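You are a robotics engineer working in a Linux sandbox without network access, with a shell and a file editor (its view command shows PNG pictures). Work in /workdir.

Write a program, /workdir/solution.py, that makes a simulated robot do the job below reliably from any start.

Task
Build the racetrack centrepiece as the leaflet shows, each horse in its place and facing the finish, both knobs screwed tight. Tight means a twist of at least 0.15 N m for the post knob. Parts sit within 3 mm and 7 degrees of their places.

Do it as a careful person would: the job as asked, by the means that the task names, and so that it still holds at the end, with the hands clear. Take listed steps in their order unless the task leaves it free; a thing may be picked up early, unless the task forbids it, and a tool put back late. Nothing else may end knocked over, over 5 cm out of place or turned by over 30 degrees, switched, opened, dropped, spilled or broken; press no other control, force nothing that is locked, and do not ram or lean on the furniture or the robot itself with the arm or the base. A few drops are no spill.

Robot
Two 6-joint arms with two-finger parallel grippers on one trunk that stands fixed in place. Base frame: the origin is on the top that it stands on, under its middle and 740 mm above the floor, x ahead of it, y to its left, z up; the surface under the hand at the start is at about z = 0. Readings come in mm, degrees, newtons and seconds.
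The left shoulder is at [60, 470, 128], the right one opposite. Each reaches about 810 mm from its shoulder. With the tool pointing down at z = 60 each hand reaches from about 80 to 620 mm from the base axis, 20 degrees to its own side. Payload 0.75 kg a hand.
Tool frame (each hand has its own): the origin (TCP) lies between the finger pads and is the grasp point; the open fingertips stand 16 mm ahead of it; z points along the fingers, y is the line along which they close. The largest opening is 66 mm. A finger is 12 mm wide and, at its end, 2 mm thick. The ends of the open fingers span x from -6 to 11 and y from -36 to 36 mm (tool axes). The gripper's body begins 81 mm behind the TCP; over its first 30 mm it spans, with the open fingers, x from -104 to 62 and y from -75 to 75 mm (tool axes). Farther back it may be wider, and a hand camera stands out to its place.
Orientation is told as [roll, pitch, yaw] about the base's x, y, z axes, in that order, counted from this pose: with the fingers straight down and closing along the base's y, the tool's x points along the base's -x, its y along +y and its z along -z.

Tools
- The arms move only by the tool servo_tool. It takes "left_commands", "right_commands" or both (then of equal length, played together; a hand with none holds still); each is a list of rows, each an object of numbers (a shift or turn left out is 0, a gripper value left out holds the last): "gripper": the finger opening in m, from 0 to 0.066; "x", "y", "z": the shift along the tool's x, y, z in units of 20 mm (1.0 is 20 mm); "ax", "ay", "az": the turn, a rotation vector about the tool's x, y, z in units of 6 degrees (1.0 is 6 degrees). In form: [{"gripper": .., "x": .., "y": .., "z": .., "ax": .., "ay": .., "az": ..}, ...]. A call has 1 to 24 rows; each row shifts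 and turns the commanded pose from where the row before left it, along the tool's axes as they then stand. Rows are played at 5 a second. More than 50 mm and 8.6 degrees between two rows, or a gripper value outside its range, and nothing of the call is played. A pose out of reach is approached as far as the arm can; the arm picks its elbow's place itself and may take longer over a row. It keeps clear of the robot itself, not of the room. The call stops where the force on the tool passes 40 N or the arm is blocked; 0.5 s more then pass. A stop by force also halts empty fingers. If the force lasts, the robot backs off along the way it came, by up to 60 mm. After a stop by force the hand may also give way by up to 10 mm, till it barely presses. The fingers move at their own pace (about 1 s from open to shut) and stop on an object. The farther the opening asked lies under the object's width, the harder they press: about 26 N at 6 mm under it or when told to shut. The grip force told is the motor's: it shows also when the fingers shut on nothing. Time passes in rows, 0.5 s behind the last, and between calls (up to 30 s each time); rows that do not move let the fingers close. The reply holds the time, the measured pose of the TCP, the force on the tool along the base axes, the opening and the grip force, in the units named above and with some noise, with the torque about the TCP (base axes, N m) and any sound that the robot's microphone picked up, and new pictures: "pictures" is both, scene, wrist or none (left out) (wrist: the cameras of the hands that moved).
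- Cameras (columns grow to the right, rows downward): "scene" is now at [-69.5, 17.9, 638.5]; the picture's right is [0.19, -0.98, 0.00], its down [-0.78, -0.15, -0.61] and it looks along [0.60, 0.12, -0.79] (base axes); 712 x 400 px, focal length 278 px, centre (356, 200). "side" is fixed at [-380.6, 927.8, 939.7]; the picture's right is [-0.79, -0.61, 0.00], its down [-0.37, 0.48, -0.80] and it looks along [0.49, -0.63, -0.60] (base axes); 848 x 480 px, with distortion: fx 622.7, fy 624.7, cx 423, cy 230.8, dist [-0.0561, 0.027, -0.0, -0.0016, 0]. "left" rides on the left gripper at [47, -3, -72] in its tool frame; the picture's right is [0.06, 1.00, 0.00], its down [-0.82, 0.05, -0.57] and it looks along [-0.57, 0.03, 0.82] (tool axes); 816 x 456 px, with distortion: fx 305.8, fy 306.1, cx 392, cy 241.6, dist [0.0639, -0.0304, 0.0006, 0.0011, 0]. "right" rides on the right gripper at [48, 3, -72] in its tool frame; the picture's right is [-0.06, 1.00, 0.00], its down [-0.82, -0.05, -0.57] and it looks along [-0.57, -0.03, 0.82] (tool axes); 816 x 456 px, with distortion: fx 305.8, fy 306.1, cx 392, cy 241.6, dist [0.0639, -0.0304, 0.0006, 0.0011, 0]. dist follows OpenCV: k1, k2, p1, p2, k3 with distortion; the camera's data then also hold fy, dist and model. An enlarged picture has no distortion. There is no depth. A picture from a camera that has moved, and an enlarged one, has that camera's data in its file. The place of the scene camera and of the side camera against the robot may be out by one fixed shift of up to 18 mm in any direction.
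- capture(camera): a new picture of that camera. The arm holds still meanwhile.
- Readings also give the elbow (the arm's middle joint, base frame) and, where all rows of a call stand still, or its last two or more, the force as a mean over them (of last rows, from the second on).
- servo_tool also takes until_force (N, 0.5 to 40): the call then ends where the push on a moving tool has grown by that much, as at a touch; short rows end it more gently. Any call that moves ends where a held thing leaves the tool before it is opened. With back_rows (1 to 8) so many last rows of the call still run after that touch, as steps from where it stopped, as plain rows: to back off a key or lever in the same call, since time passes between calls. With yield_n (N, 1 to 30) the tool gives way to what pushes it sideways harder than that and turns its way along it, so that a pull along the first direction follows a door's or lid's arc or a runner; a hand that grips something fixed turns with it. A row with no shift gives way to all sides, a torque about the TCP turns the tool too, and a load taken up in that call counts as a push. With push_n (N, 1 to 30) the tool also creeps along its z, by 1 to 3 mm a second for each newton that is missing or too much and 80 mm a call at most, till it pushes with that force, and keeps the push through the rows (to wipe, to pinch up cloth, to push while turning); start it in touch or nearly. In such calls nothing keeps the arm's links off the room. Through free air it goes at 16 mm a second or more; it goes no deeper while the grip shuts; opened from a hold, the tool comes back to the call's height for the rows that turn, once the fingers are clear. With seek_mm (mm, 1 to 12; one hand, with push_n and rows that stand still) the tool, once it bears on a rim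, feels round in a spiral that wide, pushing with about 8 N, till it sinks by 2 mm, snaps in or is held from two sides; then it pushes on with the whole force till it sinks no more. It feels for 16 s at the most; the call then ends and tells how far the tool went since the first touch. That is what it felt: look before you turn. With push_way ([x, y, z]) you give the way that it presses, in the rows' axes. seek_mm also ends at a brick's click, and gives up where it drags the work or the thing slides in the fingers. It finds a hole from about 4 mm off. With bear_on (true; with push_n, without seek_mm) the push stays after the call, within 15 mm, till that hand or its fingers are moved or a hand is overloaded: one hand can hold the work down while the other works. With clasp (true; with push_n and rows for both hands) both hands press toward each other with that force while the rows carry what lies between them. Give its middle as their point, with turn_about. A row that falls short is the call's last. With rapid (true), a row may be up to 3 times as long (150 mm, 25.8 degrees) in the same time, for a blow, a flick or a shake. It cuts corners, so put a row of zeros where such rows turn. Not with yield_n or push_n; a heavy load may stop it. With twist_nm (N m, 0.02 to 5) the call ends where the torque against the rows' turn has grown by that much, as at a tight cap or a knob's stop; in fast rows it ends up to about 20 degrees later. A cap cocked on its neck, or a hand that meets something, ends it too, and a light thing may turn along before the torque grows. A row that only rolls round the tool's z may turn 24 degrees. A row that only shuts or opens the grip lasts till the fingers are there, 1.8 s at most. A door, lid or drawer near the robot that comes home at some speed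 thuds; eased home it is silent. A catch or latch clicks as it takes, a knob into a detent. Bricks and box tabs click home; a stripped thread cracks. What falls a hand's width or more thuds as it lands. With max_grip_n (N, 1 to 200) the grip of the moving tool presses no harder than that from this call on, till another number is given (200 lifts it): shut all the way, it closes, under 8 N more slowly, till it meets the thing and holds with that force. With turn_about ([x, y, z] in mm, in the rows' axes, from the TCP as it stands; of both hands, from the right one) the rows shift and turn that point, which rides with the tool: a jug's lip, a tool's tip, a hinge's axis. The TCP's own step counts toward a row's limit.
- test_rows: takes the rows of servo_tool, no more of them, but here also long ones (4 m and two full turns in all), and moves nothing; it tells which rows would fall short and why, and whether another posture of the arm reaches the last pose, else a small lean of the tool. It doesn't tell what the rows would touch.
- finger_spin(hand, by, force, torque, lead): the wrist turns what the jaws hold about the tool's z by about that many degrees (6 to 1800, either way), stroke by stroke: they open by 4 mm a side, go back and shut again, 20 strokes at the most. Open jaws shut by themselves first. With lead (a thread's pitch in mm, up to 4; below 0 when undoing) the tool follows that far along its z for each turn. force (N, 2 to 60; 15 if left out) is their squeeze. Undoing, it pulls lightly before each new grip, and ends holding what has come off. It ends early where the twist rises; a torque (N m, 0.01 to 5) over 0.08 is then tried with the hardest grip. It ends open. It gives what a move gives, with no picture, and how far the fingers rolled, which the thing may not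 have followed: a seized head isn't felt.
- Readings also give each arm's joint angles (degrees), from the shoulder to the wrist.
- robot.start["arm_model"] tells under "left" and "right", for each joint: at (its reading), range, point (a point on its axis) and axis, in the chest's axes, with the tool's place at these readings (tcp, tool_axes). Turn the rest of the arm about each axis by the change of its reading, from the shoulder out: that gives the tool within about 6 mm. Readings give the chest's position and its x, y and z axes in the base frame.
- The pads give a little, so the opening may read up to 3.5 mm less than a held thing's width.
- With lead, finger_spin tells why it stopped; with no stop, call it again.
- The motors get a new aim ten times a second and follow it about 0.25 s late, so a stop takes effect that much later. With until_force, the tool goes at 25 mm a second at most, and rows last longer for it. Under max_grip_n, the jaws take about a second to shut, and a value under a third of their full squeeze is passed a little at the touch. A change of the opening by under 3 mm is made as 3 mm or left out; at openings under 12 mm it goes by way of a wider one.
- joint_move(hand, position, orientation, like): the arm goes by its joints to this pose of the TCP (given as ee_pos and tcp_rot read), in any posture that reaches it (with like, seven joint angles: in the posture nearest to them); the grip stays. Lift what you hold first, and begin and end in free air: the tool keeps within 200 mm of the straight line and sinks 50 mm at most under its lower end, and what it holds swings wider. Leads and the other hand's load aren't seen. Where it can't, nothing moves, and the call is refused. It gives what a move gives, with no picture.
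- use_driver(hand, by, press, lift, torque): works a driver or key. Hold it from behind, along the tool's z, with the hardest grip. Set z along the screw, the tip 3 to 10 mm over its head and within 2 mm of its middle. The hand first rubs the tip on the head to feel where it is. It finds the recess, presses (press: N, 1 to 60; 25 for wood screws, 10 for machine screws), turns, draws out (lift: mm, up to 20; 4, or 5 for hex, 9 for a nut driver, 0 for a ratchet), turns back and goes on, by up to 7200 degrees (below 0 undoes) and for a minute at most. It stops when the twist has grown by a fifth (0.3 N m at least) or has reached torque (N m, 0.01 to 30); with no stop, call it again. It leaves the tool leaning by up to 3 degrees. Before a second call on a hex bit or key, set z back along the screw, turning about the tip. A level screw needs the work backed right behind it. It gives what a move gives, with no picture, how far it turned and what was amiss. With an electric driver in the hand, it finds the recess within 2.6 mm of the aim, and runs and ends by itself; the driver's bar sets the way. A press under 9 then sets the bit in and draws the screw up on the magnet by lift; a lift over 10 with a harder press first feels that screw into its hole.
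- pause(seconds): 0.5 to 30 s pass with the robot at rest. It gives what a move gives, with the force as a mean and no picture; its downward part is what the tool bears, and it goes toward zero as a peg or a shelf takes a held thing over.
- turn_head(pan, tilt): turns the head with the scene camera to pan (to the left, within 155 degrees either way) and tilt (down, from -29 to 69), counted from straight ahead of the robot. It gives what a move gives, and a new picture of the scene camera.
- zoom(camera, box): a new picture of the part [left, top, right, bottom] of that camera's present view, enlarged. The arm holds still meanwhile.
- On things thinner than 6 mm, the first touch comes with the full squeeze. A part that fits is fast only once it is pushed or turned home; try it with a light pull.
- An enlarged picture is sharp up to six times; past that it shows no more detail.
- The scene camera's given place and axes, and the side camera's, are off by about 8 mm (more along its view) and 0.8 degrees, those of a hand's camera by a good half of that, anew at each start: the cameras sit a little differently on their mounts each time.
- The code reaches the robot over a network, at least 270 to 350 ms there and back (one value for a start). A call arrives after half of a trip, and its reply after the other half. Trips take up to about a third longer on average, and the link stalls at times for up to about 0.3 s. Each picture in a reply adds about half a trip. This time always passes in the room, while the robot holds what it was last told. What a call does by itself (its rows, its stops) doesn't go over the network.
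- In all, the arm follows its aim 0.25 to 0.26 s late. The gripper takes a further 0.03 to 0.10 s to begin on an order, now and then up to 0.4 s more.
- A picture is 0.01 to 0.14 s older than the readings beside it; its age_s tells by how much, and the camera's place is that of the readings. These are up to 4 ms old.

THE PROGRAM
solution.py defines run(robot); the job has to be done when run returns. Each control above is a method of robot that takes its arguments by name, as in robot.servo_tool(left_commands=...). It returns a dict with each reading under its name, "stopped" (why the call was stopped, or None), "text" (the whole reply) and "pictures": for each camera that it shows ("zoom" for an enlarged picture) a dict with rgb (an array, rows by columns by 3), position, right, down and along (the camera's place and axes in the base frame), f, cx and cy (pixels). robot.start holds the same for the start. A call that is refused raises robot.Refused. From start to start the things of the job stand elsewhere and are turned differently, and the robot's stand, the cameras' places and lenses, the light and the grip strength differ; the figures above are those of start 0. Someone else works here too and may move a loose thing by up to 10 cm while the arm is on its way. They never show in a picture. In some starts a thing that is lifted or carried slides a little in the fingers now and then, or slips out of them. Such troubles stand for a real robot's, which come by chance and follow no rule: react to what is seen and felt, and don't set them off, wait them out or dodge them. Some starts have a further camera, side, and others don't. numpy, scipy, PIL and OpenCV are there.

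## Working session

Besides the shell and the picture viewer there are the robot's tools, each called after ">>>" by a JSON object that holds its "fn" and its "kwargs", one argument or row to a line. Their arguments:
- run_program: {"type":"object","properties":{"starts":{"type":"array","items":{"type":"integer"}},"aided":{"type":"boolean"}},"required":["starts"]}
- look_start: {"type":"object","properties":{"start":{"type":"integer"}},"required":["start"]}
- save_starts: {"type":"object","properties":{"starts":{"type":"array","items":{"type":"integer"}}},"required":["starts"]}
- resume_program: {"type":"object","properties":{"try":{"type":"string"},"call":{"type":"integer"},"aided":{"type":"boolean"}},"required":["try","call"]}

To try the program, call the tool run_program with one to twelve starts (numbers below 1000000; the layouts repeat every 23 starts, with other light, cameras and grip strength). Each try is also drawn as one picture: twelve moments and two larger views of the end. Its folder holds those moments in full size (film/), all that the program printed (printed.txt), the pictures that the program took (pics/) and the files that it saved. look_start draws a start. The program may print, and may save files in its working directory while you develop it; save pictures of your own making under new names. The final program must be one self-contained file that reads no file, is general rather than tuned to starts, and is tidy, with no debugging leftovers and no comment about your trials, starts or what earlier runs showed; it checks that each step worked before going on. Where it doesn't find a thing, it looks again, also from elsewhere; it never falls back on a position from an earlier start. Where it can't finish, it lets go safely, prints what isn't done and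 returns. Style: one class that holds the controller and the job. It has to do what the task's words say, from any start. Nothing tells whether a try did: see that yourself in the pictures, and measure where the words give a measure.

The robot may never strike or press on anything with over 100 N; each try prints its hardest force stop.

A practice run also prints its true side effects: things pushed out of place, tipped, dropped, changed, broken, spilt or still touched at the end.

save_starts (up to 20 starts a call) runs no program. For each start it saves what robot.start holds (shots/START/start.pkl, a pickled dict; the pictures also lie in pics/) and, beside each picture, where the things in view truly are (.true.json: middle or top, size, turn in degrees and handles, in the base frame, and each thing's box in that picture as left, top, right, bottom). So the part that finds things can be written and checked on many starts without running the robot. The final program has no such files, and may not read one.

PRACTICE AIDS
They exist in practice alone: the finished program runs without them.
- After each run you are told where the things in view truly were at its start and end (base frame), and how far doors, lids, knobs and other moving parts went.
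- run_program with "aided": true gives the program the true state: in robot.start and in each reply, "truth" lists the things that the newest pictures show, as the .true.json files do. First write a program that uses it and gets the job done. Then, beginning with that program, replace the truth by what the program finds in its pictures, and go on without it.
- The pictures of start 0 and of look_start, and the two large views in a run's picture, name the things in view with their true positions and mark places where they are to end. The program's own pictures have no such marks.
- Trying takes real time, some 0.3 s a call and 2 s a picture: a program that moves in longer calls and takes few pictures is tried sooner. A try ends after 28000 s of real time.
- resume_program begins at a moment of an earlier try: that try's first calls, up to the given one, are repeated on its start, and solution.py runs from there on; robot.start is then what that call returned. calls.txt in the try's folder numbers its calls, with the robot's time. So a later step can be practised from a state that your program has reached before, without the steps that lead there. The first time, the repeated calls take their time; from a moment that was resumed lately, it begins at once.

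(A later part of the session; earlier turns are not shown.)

```bash
cd /workdir && ls -la . src exp tmp && cat mk.sh && wc -l src/*
```

```text
.:
total 120
drwxr-xr-x 10 agent agent  4096 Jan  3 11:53 .
drwxr-xr-x 22 root  root   4096 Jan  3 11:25 ..
drwxr-xr-x  2 agent agent  4096 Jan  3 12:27 __pycache__
-rw-r--r--  1 agent agent  1749 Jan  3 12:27 dev.py
drwxr-xr-x  2 agent agent  4096 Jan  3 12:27 exp
-rw-r--r--  1 agent agent 26177 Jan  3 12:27 lib.py
-rwxr-xr-x  1 agent agent   193 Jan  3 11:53 mk.sh
-rw-r--r--  1 agent agent   827 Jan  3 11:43 mont.py
drwxr-xr-x  2 agent agent  4096 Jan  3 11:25 pics
drwxr-xr-x 11 agent agent  4096 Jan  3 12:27 runs
drwxr-xr-x 14 agent agent  4096 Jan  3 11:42 shots
-rw-r--r--  1 agent agent 31064 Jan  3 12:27 solution.py
drwxr-xr-x  2 agent agent  4096 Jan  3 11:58 src
drwxr-xr-x  3 agent agent  4096 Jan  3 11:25 start0
-rw-r--r--  1 agent agent  1120 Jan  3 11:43 tab.py
drwxr-xr-x  2 agent agent  4096 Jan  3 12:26 tmp

exp:
total 40
drwxr-xr-x  2 agent agent 4096 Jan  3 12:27 .
drwxr-xr-x 10 agent agent 4096 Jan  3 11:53 ..
-rw-r--r--  1 agent agent 1240 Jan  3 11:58 common.py
-rw-r--r--  1 agent agent 1186 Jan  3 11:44 e1.py
-rw-r--r--  1 agent agent 1716 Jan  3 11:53 e2.py
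-rw-r--r--  1 agent agent 3523 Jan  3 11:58 e3.py
-rw-r--r--  1 agent agent 1898 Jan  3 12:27 e4.py
-rw-r--r--  1 agent agent 1338 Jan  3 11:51 k0.py
-rw-r--r--  1 agent agent 2185 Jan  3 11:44 lib0.py
-rw-r--r--  1 agent agent 3876 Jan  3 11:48 v0.py

src:
total 44
drwxr-xr-x  2 agent agent  4096 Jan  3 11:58 .
drwxr-xr-x 10 agent agent  4096 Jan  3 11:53 ..
-rw-r--r--  1 agent agent  1109 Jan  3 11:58 00_head.py
-rw-r--r--  1 agent agent  4985 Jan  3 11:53 01_geom.py
-rw-r--r--  1 agent agent 10917 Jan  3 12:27 10_core.py
-rw-r--r--  1 agent agent  9166 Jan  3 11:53 20_calib.py

tmp:
total 8720
drwxr-xr-x  2 agent agent    4096 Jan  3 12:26 .
drwxr-xr-x 10 agent agent    4096 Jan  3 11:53 ..
-rw-r--r--  1 agent agent 1581424 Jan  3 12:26 a.png
-rw-r--r--  1 agent agent 1802468 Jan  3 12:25 b.png
-rw-r--r--  1 agent agent 3009602 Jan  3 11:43 c.png
-rw-r--r--  1 agent agent 2471680 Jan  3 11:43 d.png
-rw-r--r--  1 agent agent    3138 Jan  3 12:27 e.py
-rw-r--r--  1 agent agent     572 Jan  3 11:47 g1.py
-rw-r--r--  1 agent agent    2606 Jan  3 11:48 g2.py
-rw-r--r--  1 agent agent    1418 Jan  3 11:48 g3.py
-rw-r--r--  1 agent agent    1350 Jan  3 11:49 g4.py
-rw-r--r--  1 agent agent     951 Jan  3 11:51 g5.py
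-rw-r--r--  1 agent agent     955 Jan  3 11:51 g6.py
-rw-r--r--  1 agent agent     546 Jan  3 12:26 l1.py
-rw-r--r--  1 agent agent     668 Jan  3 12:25 s1.py
-rw-r--r--  1 agent agent    1264 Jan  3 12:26 s2.py
-rw-r--r--  1 agent agent     442 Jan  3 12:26 s3.py
#!/bin/bash
cd /workdir
cat $(ls src/*.py | grep -v 99_) > lib.py
if [ -z "$1" ]; then cat src/*.py > solution.py; else cat lib.py dev.py $1 > solution.py; fi
python3 -m py_compile solution.py
   32 src/00_head.py
  131 src/01_geom.py
  213 src/10_core.py
  150 src/20_calib.py
  526 total
```

```bash
cd /workdir && cat src/00_head.py src/01_geom.py src/10_core.py
```

```text
"""Builds the racetrack centrepiece with two soft arms."""
from types import SimpleNamespace as Record

import cv2
import numpy as np
from numpy.linalg import inv, norm
from scipy.optimize import least_squares
from scipy.spatial.transform import Rotation

HANDS = ("left", "right")
OTHER = {"left": "right", "right": "left"}
TOOL_DOWN = np.diag([-1.0, 1.0, -1.0])
TOOL_ON_WRIST = np.array([[0.0, 0.0, 1.0], [0.0, 1.0, 0.0], [-1.0, 0.0, 0.0]])
JOINTS = [0, 1, 3, 4, 5, 6]
WIDEST = 66.0

# Board frame: origin on the top face midway between the two post sockets,
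# x along the track towards the finish, y towards the infield.
BOARD_HEIGHT = 19.0
BOARD_X = (-305.0, 50.0)
BOARD_Y = (-105.0, 150.0)
TRACK_Y = 70.0
HOLES = np.array([
    (-230, 126), (-150, 126), (-70, 126), (-283, 85), (-193, 85), (-148, 85), (-58, 85),
    (-177, 53), (-143, 53), (-272, 18), (-238, 18), (-82, -17), (-48, -17), (-202, -52),
    (-168, -52), (-283, -85), (-193, -85), (-148, -85), (-58, -85), (0, 85), (0, -85)], float)
HOLES = np.c_[HOLES, np.zeros(len(HOLES))]


class Trouble(Exception):
    """A step did not work out."""


# ---------------------------------------------------------------- rigid motions (mm, degrees)

def frame(rotation=np.eye(3), origin=(0, 0, 0)):
    rotation = np.asarray(rotation, float)
    out = np.zeros(np.broadcast_shapes(rotation.shape[:-2], np.shape(origin)[:-1]) + (4, 4))
    out[..., :3, :3] = rotation
    out[..., :3, 3] = origin
    out[..., 3, 3] = 1
    return out


def turn(axis, degrees):
    """Rotation matrices about the x (0), y (1) or z (2) axis."""
    angle = np.radians(degrees)
    i, j = (axis + 1) % 3, (axis + 2) % 3
    out = np.zeros(np.shape(angle) + (3, 3))
    out[..., axis, axis] = 1
    out[..., i, i] = out[..., j, j] = np.cos(angle)
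    out[..., j, i] = np.sin(angle)
    out[..., i, j] = -np.sin(angle)
    return out


def shift(x=0.0, y=0.0, z=0.0):
    return frame(origin=(x, y, z))


def motion(step):
    """The frame for six numbers: a shift and a rotation vector."""
    step = np.asarray(step, float)
    return frame(Rotation.from_rotvec(step[..., 3:], degrees=True).as_matrix(), step[..., :3])


def amount(pose):
    """The six numbers of a frame."""
    vector = Rotation.from_matrix(pose[..., :3, :3]).as_rotvec(degrees=True)
    return np.concatenate([pose[..., :3, 3], vector], -1)


def carry(pose, points):
    return np.asarray(points, float) @ np.swapaxes(pose[..., :3, :3], -1, -2) + (
        pose[..., None, :3, 3] if pose.ndim > 2 else pose[:3, 3])


def unit(vector):
    vector = np.asarray(vector, float)
    return vector / np.maximum(norm(vector, axis=-1, keepdims=True), 1e-12)


def angle_between(a, b):
    return np.degrees(np.arccos(np.clip(np.sum(unit(a) * unit(b), -1), -1, 1)))


def heading(vector):
    return np.degrees(np.arctan2(vector[..., 1], vector[..., 0]))


def blend(start, end, shares):
    """Frames on the straight way between two frames."""
    return start @ motion(np.outer(shares, amount(inv(start) @ end)))


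# ---------------------------------------------------------------- cameras

def make_view(picture, pose):
    """A picture with its lens; pixel centres lie at whole numbers."""
    return Record(rgb=np.asarray(picture["rgb"]), pose=pose,
                  focal=np.array([picture["f"], picture.get("fy", picture["f"])], float),
                  centre=np.array([picture["cx"], picture["cy"]]) - 0.5,
                  dist=np.array(picture.get("dist", np.zeros(5)), float))


def told_pose(picture):
    u, _, vt = np.linalg.svd(np.array([picture["right"], picture["down"], picture["along"]], float).T)
    return frame(u @ vt, picture["position"])


def project(view, points, pose=None):
    pose = view.pose if pose is None else pose
    local = (np.asarray(points, float) - pose[:3, 3]) @ pose[:3, :3]
    depth = np.maximum(local[..., 2], 1e-3)
    x, y = local[..., 0] / depth, local[..., 1] / depth
    if view.dist.any():
        k1, k2, p1, p2, k3 = view.dist
        r2 = np.minimum(x * x + y * y, 2.6)
        gain = 1 + r2 * (k1 + r2 * (k2 + r2 * k3))
        x, y = (x * gain + 2 * p1 * x * y + p2 * (r2 + 2 * x * x),
                y * gain + 2 * p2 * x * y + p1 * (r2 + 2 * y * y))
    return np.stack([x, y], -1) * view.focal + view.centre


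def sight(view, pixels):
    """Unit rays through pixels, in the base frame."""
    flat = (np.asarray(pixels, float).reshape(-1, 2) - view.centre) / view.focal
    if view.dist.any():
        flat = cv2.undistortPointsIter(flat[:, None], np.eye(3), view.dist, None, None, (1, 20, 0))[:, 0]
    return unit(np.c_[flat, np.ones(len(flat))] @ view.pose[:3, :3].T)


def onto_level(view, pixels, height):
    rays = sight(view, pixels)
    reach = (height - view.pose[2, 3]) / np.minimum(rays[:, 2], -1e-3)
    return view.pose[:3, 3] + rays * reach[:, None]


def sample(image, pixels):
    """Interpolated values of an image at pixels of any shape."""
    flat = np.asarray(pixels, np.float32).reshape(-1, 2)
    count = len(flat)
    flat = np.pad(flat, ((0, -count % 256), (0, 0))).reshape(-1, 256, 2)
    values = cv2.remap(image, flat, None, cv2.INTER_LINEAR, borderMode=cv2.BORDER_REPLICATE)
    return values.reshape((-1,) + image.shape[2:])[:count].reshape(np.shape(pixels)[:-1] + image.shape[2:])


def in_picture(view, pixels, margin=0):
    size = np.array(view.rgb.shape[1::-1])
    return np.all((pixels >= margin) & (pixels <= size - 1 - margin), -1)


def dark_spots(rgb, widest=31):
    """Centres of small dark blobs on a lighter ground."""
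    value = cv2.GaussianBlur(rgb.max(2).astype(np.float32), (0, 0), 0.6)
    ground = cv2.morphologyEx(value, cv2.MORPH_CLOSE, np.ones((widest, widest), np.uint8))
    mask = (value < 0.58 * ground) & (ground > 35)
    _, _, stats, centres = cv2.connectedComponentsWithStats(mask.astype(np.uint8))
    left, top, width, height, area = stats[1:].T
    keep = ((area > 6) & (area < widest * widest) & (area > 0.45 * width * height) & (left > 0) & (top > 0)
            & (left + width < rgb.shape[1]) & (top + height < rgb.shape[0]))
    return centres[1:][keep]


class Builder:
    """Holds the controller and the job."""

    def __init__(self, robot):
        self.robot = robot
        self.reading = dict(robot.start)
        self.arm = {hand: self.describe_arm(hand) for hand in HANDS}
        self.board = None
        self.scene_pose = None
        self.sightings = []
        self.parts = []

    # ------------------------------------------------------------ talking to the robot

    def call(self, control, **arguments):
        reply = getattr(self.robot, control)(**arguments)
        self.reading.update(reply)
        if "the commanded pose is now the measured one" in reply["text"]:
            for hand in HANDS:
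                if hand + "_commands" in arguments or arguments.get("hand") == hand:
                    self.arm[hand].command, self.arm[hand].aim = self.read_pose(hand), self.read_joints(hand)
        return reply

    def read_pose(self, hand):
        angles = Rotation.from_euler("xyz", self.reading[hand + "_tcp_rot"], degrees=True)
        return frame(angles.as_matrix() @ TOOL_DOWN, self.reading[hand + "_ee_pos"])

    def read_joints(self, hand):
        """The motors' angles; those worked out from the tool's pose are the finer ones."""
        told = np.array(self.reading[hand + "_joint angles"])[JOINTS]
        fine = self.inverse(hand, self.read_pose(hand))
        return fine if np.all(np.abs(fine - told) < 1.0) else told

    def opening(self, hand):
        return self.reading[hand + "_gripper_width"]

    # ------------------------------------------------------------ kinematics

    def describe_arm(self, hand):
        start = self.robot.start
        model = start["arm_model"][hand]
        point, at = np.array(model["point"]), model["at"]
        upper = point[3] - point[1]
        ahead = np.cross(model["axis"][1], (0, 0, 1))
        arm = Record(
            side=np.sign(model["axis"][0][2]), shoulder=point[1] + start["chest position"],
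            upper=norm(upper), fore=norm(point[5] - point[3]), hand=norm(point[5] - model["tcp"]),
            bend=np.degrees(np.arctan2(upper @ ahead, upper[2])) - at[1],
            limits=np.array(model["range"])[JOINTS].T,
            offsets=np.zeros(6), sag=np.zeros(3), aim=np.array(at)[JOINTS],
            lag=np.array([[-0.2, -1.6, -0.9, -0.25, -0.5, -0.4], [0.2, 0.4, 0.4, 0.25, 0.5, 0.4]]),
            told_mount=inv(self.read_pose(hand)) @ told_pose(start["pictures"][hand]),
            command=self.read_pose(hand), held=None)
        arm.mount = arm.told_mount
        return arm

    def links(self, hand, joints):
        """Elbow, wrist and tool frame for joint angles (any leading shape)."""
        arm = self.arm[hand]
        q = np.moveaxis(np.asarray(joints, float), -1, 0)
        waist = turn(2, arm.side * q[0])
        elbow = arm.shoulder + (waist @ turn(1, q[1] + arm.bend))[..., 2] * arm.upper
        forearm = waist @ turn(1, q[1] + q[2] - 90)
        wrist = elbow + forearm[..., 0] * arm.fore
        tool = forearm @ turn(0, arm.side * q[3]) @ turn(1, q[4]) @ turn(0, arm.side * q[5]) @ TOOL_ON_WRIST
        return elbow, wrist, frame(tool, wrist + tool[..., 2] * arm.hand)

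    def forward(self, hand, joints):
        return self.links(hand, joints)[2]

    def inverse(self, hand, pose):
        """Joint angles for tool frames, elbow up and wrist bent down; NaN out of reach."""
        arm = self.arm[hand]
        wrist = pose[..., :3, 3] - pose[..., :3, 2] * arm.hand - arm.shoulder
        span, waist = norm(wrist, axis=-1), heading(wrist)
        with np.errstate(invalid="ignore"):
            fold = np.arccos((span ** 2 - arm.upper ** 2 - arm.fore ** 2) / (2 * arm.upper * arm.fore))
            rise = np.arccos((span ** 2 + arm.upper ** 2 - arm.fore ** 2) / (2 * span * arm.upper))
        shoulder = np.degrees(np.arccos(wrist[..., 2] / span) - rise) - arm.bend
        elbow = np.degrees(fold) + arm.bend
        forearm = turn(2, waist) @ turn(1, shoulder + elbow - 90)
        rest = np.swapaxes(forearm, -1, -2) @ pose[..., :3, :3] @ TOOL_ON_WRIST.T
        return np.stack([arm.side * waist, shoulder, elbow,
                         arm.side * np.degrees(np.arctan2(rest[..., 1, 0], -rest[..., 2, 0])),
                         np.degrees(np.arccos(np.clip(rest[..., 0, 0], -1, 1))),
                         arm.side * np.degrees(np.arctan2(rest[..., 0, 1], rest[..., 0, 2]))], -1)

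    def joint_error(self, hand, joints, offsets=None, sag=None):
        """How far the links stand from the motors' readings: fixed offsets and sag under their weight."""
        arm = self.arm[hand]
        offsets, sag = (arm.offsets, arm.sag) if offsets is None else (offsets, sag)
        elbow, wrist, tool = self.links(hand, joints)
        out = unit((wrist - arm.shoulder) * (1, 1, 0))
        middle = (wrist + tool[..., :3, 3]) / 2
        error = np.broadcast_to(offsets, np.shape(joints)).copy()
        error[..., 1] += sag[0] * (np.sum((middle - arm.shoulder) * out, -1) - 450) / 450
        error[..., 2] += sag[1] * (np.sum((middle - elbow) * out, -1) - 290) / 290
        error[..., 4] += sag[2] * np.sum(tool[..., :3, 2] * out, -1)
        return error

    def joints(self, hand):
        """The links' true angles."""
        motors = self.read_joints(hand)
        return motors + self.joint_error(hand, motors)

    def tool(self, hand):
        """The tool's true frame."""
        return self.forward(hand, self.joints(hand))

    # ------------------------------------------------------------ moving

    def rows_to(self, hand, aims, grip=None):
        """servo_tool rows that lead the commanded pose through these motor angles."""
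        arm = self.arm[hand]
        rows = []
        for target in self.forward(hand, aims):
            whole = amount(inv(arm.command) @ target)
            pieces = int(max(norm(whole[:3]) / 49, norm(whole[3:]) / 8.5)) + 1
            for pose in blend(arm.command, target, np.arange(1, pieces + 1) / pieces):
                step = amount(inv(arm.command) @ pose) / (20, 20, 20, 6, 6, 6)
                rows.append(dict(zip(("x", "y", "z", "ax", "ay", "az"), map(float, step))))
                arm.command = pose
        arm.aim = np.array(aims[-1])
        if grip is not None:
            rows[0]["gripper"] = float(np.clip(grip, 0, WIDEST)) / 1000
        return rows

    def restart_command(self, hand, joints):
        """Goes to these angles by a move that leaves the commanded pose exactly known."""
        arm = self.arm[hand]
        arm.aim = joints - self.joint_error(hand, joints)
        arm.command = self.forward(hand, arm.aim)
        angles = Rotation.from_matrix(arm.command[:3, :3] @ TOOL_DOWN).as_euler("xyz", degrees=True)
        return self.call("joint_move", hand=hand, position=arm.command[:3, 3].tolist(), orientation=angles.tolist(),
                         like=np.insert(arm.aim, 2, 0).tolist())

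    def with_lag(self, hand, path):
        """Motor aims that make the links follow a path in spite of the joints' friction."""
        arm = self.arm[hand]
        path = np.asarray(path, float)
        wanted = path - self.joint_error(hand, path - arm.offsets)
        stands, aim, aims = self.read_joints(hand), arm.aim, []
        for angles in wanted:
            moves = np.abs(angles - stands) > 0.03
            aim = np.where(moves, angles + np.where(angles > stands, arm.lag[1], arm.lag[0]), aim)
            stands = np.where(moves, angles, stands)
            aims.append(aim)
        return np.array(aims)

    def follow(self, hand, path, grip=None, rest=0, picture=False, **options):
        """Plays a path of true joint angles, one a row."""
        rows = self.rows_to(hand, self.with_lag(hand, path), grip) + [{}] * rest
        while rows:
            batch, rows = rows[:24], rows[24:]
            extra = {"pictures": "wrist"} if picture and not rows else {}
            reply = self.call("servo_tool", **{hand + "_commands": batch}, **options, **extra)
            if reply["stopped"]:
                break
        return reply

    def pace(self, hand, waypoints, speed=40.0, spin=8.0):
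        """Cuts a path of joint angles into rows of at most speed mm and spin degrees, easing in and out."""
        waypoints = np.asarray(waypoints, float)
        fine = np.concatenate([np.linspace(a, b, 12, endpoint=False) for a, b in zip(waypoints, waypoints[1:])]
                              + [waypoints[-1:]])
        poses = self.forward(hand, fine)
        steps = amount(inv(poses[:-1]) @ poses[1:])
        cost = np.max([norm(steps[:, :3], axis=1) / speed, norm(steps[:, 3:], axis=1) / spin,
                       np.abs(np.diff(fine, axis=0)).max(1) / (1.8 * spin)], 0)
        done = np.r_[0, np.cumsum(cost + 1e-9)]
        if done[-1] > 2:
            marks = np.r_[np.linspace(0.5, done[-1] - 0.6, int(np.ceil(done[-1] - 1.1)) + 1), done[-1] - 0.12, done[-1]]
        else:
            marks = np.linspace(0, done[-1], int(np.ceil(done[-1])) + 1)[1:]
        return np.stack([np.interp(marks, done, column) for column in fine.T], -1)

    def swing(self, hand, *waypoints, speed=40.0, spin=8.0, **options):
        """Moves by the joints through waypoints."""
        return self.follow(hand, self.pace(hand, [self.joints(hand), *waypoints], speed, spin), **options)

    def line(self, hand, start, end):
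        """Joint angles along the tool's straight way between two frames."""
        step = amount(inv(start) @ end)
        count = int(max(norm(step[:3]) / 15, norm(step[3:]) / 8)) + 1
        return self.inverse(hand, blend(start, end, np.arange(1, count + 1) / count))

    def glide(self, hand, pose, speed=12.0, spin=4.0, **options):
        """Moves the tool straight to a frame."""
        path = self.line(hand, self.tool(hand), pose)
        if np.isnan(path).any():
            raise Trouble(f"the {hand} arm does not reach")
        return self.swing(hand, *path, speed=speed, spin=spin, **options)

    def learn_lag(self, hand, before):
        """Notes how far each joint that was driven in free air has stayed behind its aim."""
        arm = self.arm[hand]
        now = self.read_joints(hand)
        behind, driven = arm.aim - now, arm.aim - before.aim
        for joint in np.flatnonzero(np.abs(driven) > 0.02):
            way = int(driven[joint] > 0)
            moved = (now - before.motors)[joint] * np.sign(driven[joint]) > 0.06
            if moved or (behind[joint] - arm.lag[way, joint]) * driven[joint] > 0:
                arm.lag[way, joint] += 0.7 * (behind[joint] - arm.lag[way, joint])
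        arm.lag[1] = np.maximum(arm.lag[1], arm.lag[0] + 0.1)

    def posture(self, hand):
        return Record(aim=self.arm[hand].aim, motors=self.read_joints(hand))

    def grip(self, hand, width, **options):
        return self.call("servo_tool", **{hand + "_commands": [{"gripper": float(np.clip(width, 0, WIDEST)) / 1000}]},
                         **options)
```

```bash
cd /workdir && cat src/20_calib.py dev.py exp/common.py
```

```text
    # ------------------------------------------------------------ finding the board and calibrating on it

    def scene_view(self, reply, key):
        picture = reply["pictures"][key]
        return make_view(picture, told_pose(picture) if self.scene_pose is None else self.scene_pose)

    def scene_zoom(self, points, margin=1.15):
        """An enlarged scene picture that holds these points."""
        pixels = project(self.overview, points)
        size = np.array(self.overview.rgb.shape[1::-1])
        half = np.clip((np.ptp(pixels, axis=0) * margin / size).max(), 1 / 6, 1) * size / 2
        middle = np.clip((pixels.min(0) + pixels.max(0)) / 2, half, size - half)
        box = np.r_[np.floor(middle - half), np.ceil(middle + half)].clip(0, np.r_[size, size])
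        return self.scene_view(self.call("zoom", camera="scene", box=[int(edge) for edge in box]), "zoom")

    def wrist_view(self, hand, reply=None):
        reply = reply if reply and hand in reply.get("pictures", {}) else self.call("capture", camera=hand)
        return make_view(reply["pictures"][hand], self.tool(hand) @ self.arm[hand].mount)

    def rough_board(self, view):
        """Lays the two green strips of the board over a whole scene picture."""
        red, green, blue = np.moveaxis(view.rgb.astype(np.float32), -1, 0)
        grass = cv2.GaussianBlur(((green - np.maximum(red, blue)) > 0.1 * (green + 20)).astype(np.float32), (0, 0), 1.2)
        x, y = (grid.ravel() for grid in np.meshgrid(np.arange(BOARD_X[0] - 30, BOARD_X[1] + 30, 14),
                                                     np.arange(BOARD_Y[0] - 30, BOARD_Y[1] + 30, 10)))
        strips = ((x > BOARD_X[0]) & (x < BOARD_X[1]) & (y > BOARD_Y[0]) & (y < BOARD_Y[1]) & (np.abs(y) > TRACK_Y))
        spots = onto_level(view, np.argwhere(grass > 0.8)[:, ::-1], BOARD_HEIGHT) if (grass > 0.8).any() else []
        if len(spots) < 50:
            return None
        middle = (np.mean(BOARD_X), np.mean(BOARD_Y), 0)
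        best = np.r_[np.median(spots, 0)[:2], 0]
        for reach, step, swing, swing_step in ((120, 20, 180, 12), (24, 6, 12, 3), (6, 2, 3, 1)):
            shifts = np.arange(-reach, reach + 1, step)
            trials = best + np.stack(np.meshgrid(shifts, shifts, np.arange(-swing, swing + 1, swing_step)), -1).reshape(-1, 3)
            poses = frame(turn(2, trials[:, 2]), np.c_[trials[:, :2], np.full(len(trials), BOARD_HEIGHT)]) @ shift(*np.negative(middle))
            scores = np.concatenate([sample(grass, project(view, carry(part, np.c_[x, y, 0 * x]))) @ (2.0 * strips - 1)
                                     for part in np.array_split(poses, 20)])
            best = trials[scores.argmax()]
        return poses[scores.argmax()] if scores.max() > 0.4 * strips.sum() else None

    def camera_by_holes(self, view, slack, widest=31):
        """The camera's frame in the board's, from the holes in its picture; slack is the prediction's doubt in mm."""
        spots = dark_spots(view.rgb, widest)
        holes = carry(self.board, HOLES)
        if len(spots) < 6:
            return None
        seen = onto_level(view, spots, self.board[2, 3])[:, :2]
        spot, hole = np.nonzero(norm(seen[:, None] - holes[:, :2], axis=2) < slack)
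        best = (0, None)
        for angle in np.linspace(-1, 1, 5) * slack / 8:
            for scale in 1 + np.linspace(-1, 1, 5) * slack / 450:
                laid = (holes[None, :, :2] - holes[hole, None, :2]) @ turn(2, angle)[:2, :2].T * scale + seen[spot, None]
                gaps = norm(laid[:, :, None] - seen, axis=3)
                scores = np.maximum(0, 1 - gaps.min(2) / 8).sum(1)
                if len(scores) and scores.max() > best[0]:
                    best = (scores.max(), gaps[scores.argmax()])
        if best[1] is None:
            return None
        gaps, limit, step = best[1], 7, np.zeros(6)
        for limit_after in (8, 4, 2, 1.2, 1.0):
            found = gaps.min(1) < limit
            if found.sum() < 5:
                return None
            points, pixels = holes[found], spots[gaps.argmin(1)[found]]
            step = least_squares(lambda s: (project(view, points, view.pose @ motion(s)) - pixels).ravel(),
                                 step, loss="soft_l1", f_scale=0.3).x
            gaps, limit = norm(project(view, holes, view.pose @ motion(step))[:, None] - spots, axis=2), limit_after
        found = gaps.min(1) < limit
        if found.sum() < 8 or np.linalg.svd(holes[found] - holes[found].mean(0))[1][1] < 60:
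            return None
        return inv(self.board) @ view.pose @ motion(step)

    def find_board(self):
        """Turns the head to the board and ties the scene camera to it."""
        for pan, tilt in ((None, None), (0, 55), (25, 55), (-25, 55), (0, 40), (0, 68)):
            self.scene_pose = None
            reply = self.call("capture", camera="scene") if pan is None else self.call("turn_head", pan=pan, tilt=tilt)
            view = self.scene_view(reply, "scene")
            self.board = self.rough_board(view)
            if self.board is None:
                continue
            towards = carry(self.board, (-140, -40, 0)) - view.pose[:3, 3]
            self.overview = self.scene_view(self.call("turn_head", pan=float(heading(towards)), tilt=58.0), "scene")
            corners = [(x, y, 0) for x in BOARD_X for y in BOARD_Y]
            self.scene_on_board = self.camera_by_holes(self.scene_zoom(carry(self.board, corners), 1.05), 40, 21)
            if self.scene_on_board is not None:
                self.overview.pose = self.scene_pose = self.board @ self.scene_on_board
                return
        raise Trouble("the board was not found")

    def solve_calibration(self):
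        """Fits joint offsets, sag, camera mounts and the board's place to all sightings of the board."""
        first = self.board
        doubt = np.r_[8, 8, 8, 1, np.tile([1, 1.2, 1.5, 4, 4, 4, 3, 3, 3, 0.4, 0.4, 0.4, 0.5, 0.5, 0.5], 2)]
        doubt[:4] = (40, 40, 1.0, 5)
        groups = {hand: [np.array(column) for column in zip(*[s[1:] for s in self.sightings if s[0] == hand])]
                  for hand in HANDS}

        def unpack(values):
            board = shift(z=BOARD_HEIGHT - first[2, 3]) @ first @ motion(np.r_[values[:3], 0, 0, values[3]])
            return board, dict(zip(HANDS, values[4:].reshape(2, -1)))

        def misfit(values):
            board, arms = unpack(values)
            out = [values / doubt]
            for hand, own in arms.items():
                if groups[hand]:
                    motors, cameras = groups[hand]
                    tools = self.forward(hand, motors + self.joint_error(hand, motors, own[:6], own[12:]))
                    gap = amount(inv(tools @ self.arm[hand].told_mount @ motion(own[6:12])) @ board @ cameras)
                    out.append((gap / (0.6, 0.6, 0.6, 0.12, 0.12, 0.12)).ravel())
            return np.concatenate(out)

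        result = least_squares(misfit, np.zeros(len(doubt)), loss="soft_l1", f_scale=2.0, x_scale=doubt)
        self.board, arms = unpack(result.x)
        for hand, own in arms.items():
            arm = self.arm[hand]
            arm.offsets, arm.mount, arm.sag = own[:6], arm.told_mount @ motion(own[6:12]), own[12:]
        self.overview.pose = self.scene_pose = self.board @ self.scene_on_board
        return result

    def tool_frame(self, hand, point, lean=0.0, bearing=0.0, roll=0.0):
        """A tool frame at a point; the fingers lean towards a bearing counted from the arm's own line."""
        along = heading(np.asarray(point, float) - self.arm[hand].shoulder)
        return frame(turn(2, along + bearing) @ turn(1, -lean) @ turn(2, roll - bearing) @ TOOL_DOWN, point)

    def parked(self, hand):
        arm = self.arm[hand]
        return self.inverse(hand, self.tool_frame(hand, arm.shoulder * (1, 1, 0) + (270, 0, 300), 10))

    def calibrate(self, hand):
        """Looks at the board from a spread of postures."""
        arm = self.arm[hand]
        towards = carry(self.board, (-130, 0, 0)) - arm.shoulder
        full, bearing = norm(towards[:2]), heading(towards)
        for short, aside, height, lean, way, roll in (
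                (100, 0, 230, 0, 0, 0), (60, 0, 150, 20, 0, 50), (10, -4, 130, 25, 40, 110), (40, 5, 140, 25, 90, 20),
                (170, 3, 170, 0, 0, -20), (30, -5, 130, 25, -80, -60), (0, 0, 140, 30, -20, -120), (130, 0, 170, 25, 0, 0)):
            span = min(full - short, 525 + 160 * np.sin(np.radians(lean)) * np.cos(np.radians(way)))
            point = arm.shoulder * (1, 1, 0) + turn(2, bearing + aside) @ (span, 0, height)
            side = arm.side
            reply = self.swing(hand, self.inverse(hand, self.tool_frame(hand, point, lean, way * side, roll * side)),
                               grip=WIDEST, rest=1, picture=True)
            seen = sum(s[0] == hand for s in self.sightings)
            camera = self.camera_by_holes(self.wrist_view(hand, reply), 50 if seen < 2 else 25)
            if camera is not None:
                self.sightings.append((hand, self.read_joints(hand), camera))
                self.solve_calibration()
        self.swing(hand, self.parked(hand))


import pickle, time, os, sys, traceback
np.set_printoptions(precision=2, suppress=True, linewidth=200)
class Dev(Builder):
    def __init__(self, robot):
        self.log = []; self.t0 = time.time(); self.ncall = 0
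        super().__init__(robot)
    def call(self, control, **kw):
        t = time.time()
        r = super().call(control, **kw)
        self.ncall += 1
        d = {k: v for k, v in r.items() if k != 'pictures'}
        d['pictures'] = {k: {a: b for a, b in v.items() if a != 'rgb'} for k, v in r.get('pictures', {}).items()}
        d['real'] = time.time() - t
        d['aim'] = {h: self.arm[h].aim.copy() for h in HANDS}
        self.log.append((control, kw, d))
        for l in r['text'].split('\n'):
            if 'out of reach' in l or 'leant' in l or 'sound' in l.lower(): print('NOTE', self.ncall, l[:200])
        if r.get('stopped'): print('STOP', self.ncall, control, r['stopped'])
        return r
    def state(self):
        return {k: v for k, v in self.__dict__.items() if k not in ('robot', 'log', 'reading', 't0')}
    def checkpoint(self, name):
        pickle.dump(self.state(), open(f'state_{name}.pkl', 'wb')); print('CHECKPOINT', name, 'call', self.ncall, 't', self.reading['t'])
    def restore(self, path):
        self.__dict__.update(pickle.load(open(path, 'rb')))
    def save(self):
        pickle.dump(self.log, open('log.pkl', 'wb')); print('real %.0f' % (time.time() - self.t0), 'cpu %.0f' % time.process_time())
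def run(robot):
    global OUT
    OUT = sys.stdout; sys.stdout = open('log.txt', 'w', buffering=1)
    b = Dev(robot)
    try: main(b)
    except Exception: traceback.print_exc(file=sys.stdout); print('CRASH', traceback.format_exc()[-300:], file=OUT)
    b.save(); sys.stdout = OUT
def setup(b):
    for h in HANDS:
        b.arm[h].aim=b.read_joints(h)
        up=b.tool(h); up[2,3]=max(up[2,3],240)
        b.swing(h,b.inverse(h,up),b.parked(h))
        r=b.restart_command(h,b.parked(h)); print(h,'jm',b.arm[h].aim-b.read_joints(h),b.reading['t'])
    b.find_board()
    for h in HANDS: b.calibrate(h)
    r=b.solve_calibration(); print(len(b.sightings), 'board',amount(b.board)); print(r.x[4:].reshape(2,-1)); print('rms',np.std(r.fun[len(r.x):]))
    b.checkpoint('cal')
def dump(b,name,view,**kw):
    pickle.dump(dict(view=view,**kw),open(f'v_{name}.pkl','wb'))
def wzoom(b,h,v,pts):
    px=project(v,pts); size=np.array(v.rgb.shape[1::-1]); half=np.clip((np.ptp(px,axis=0)/size).max(),1/6,1)*size/2
    mid=np.clip((px.min(0)+px.max(0))/2,half,size-half)
    r=b.call('zoom',camera=h,box=[int(e) for e in np.r_[mid-half,mid+half]]); p=r['pictures']['zoom']
    rel=inv(v.told)@told_pose(p)
    return make_view(p,v.pose),amount(rel)
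def truth(b,name,near=None):
    L=[t for t in b.reading['truth'] if name in t['name']]
    return None if not L else L[0] if near is None else min(L,key=lambda t:norm(np.array(t['centre'][:2])-near[:2]))
def tstr(t): return None if t is None else (t['centre'],t['yaw'],t['tilt'])
```

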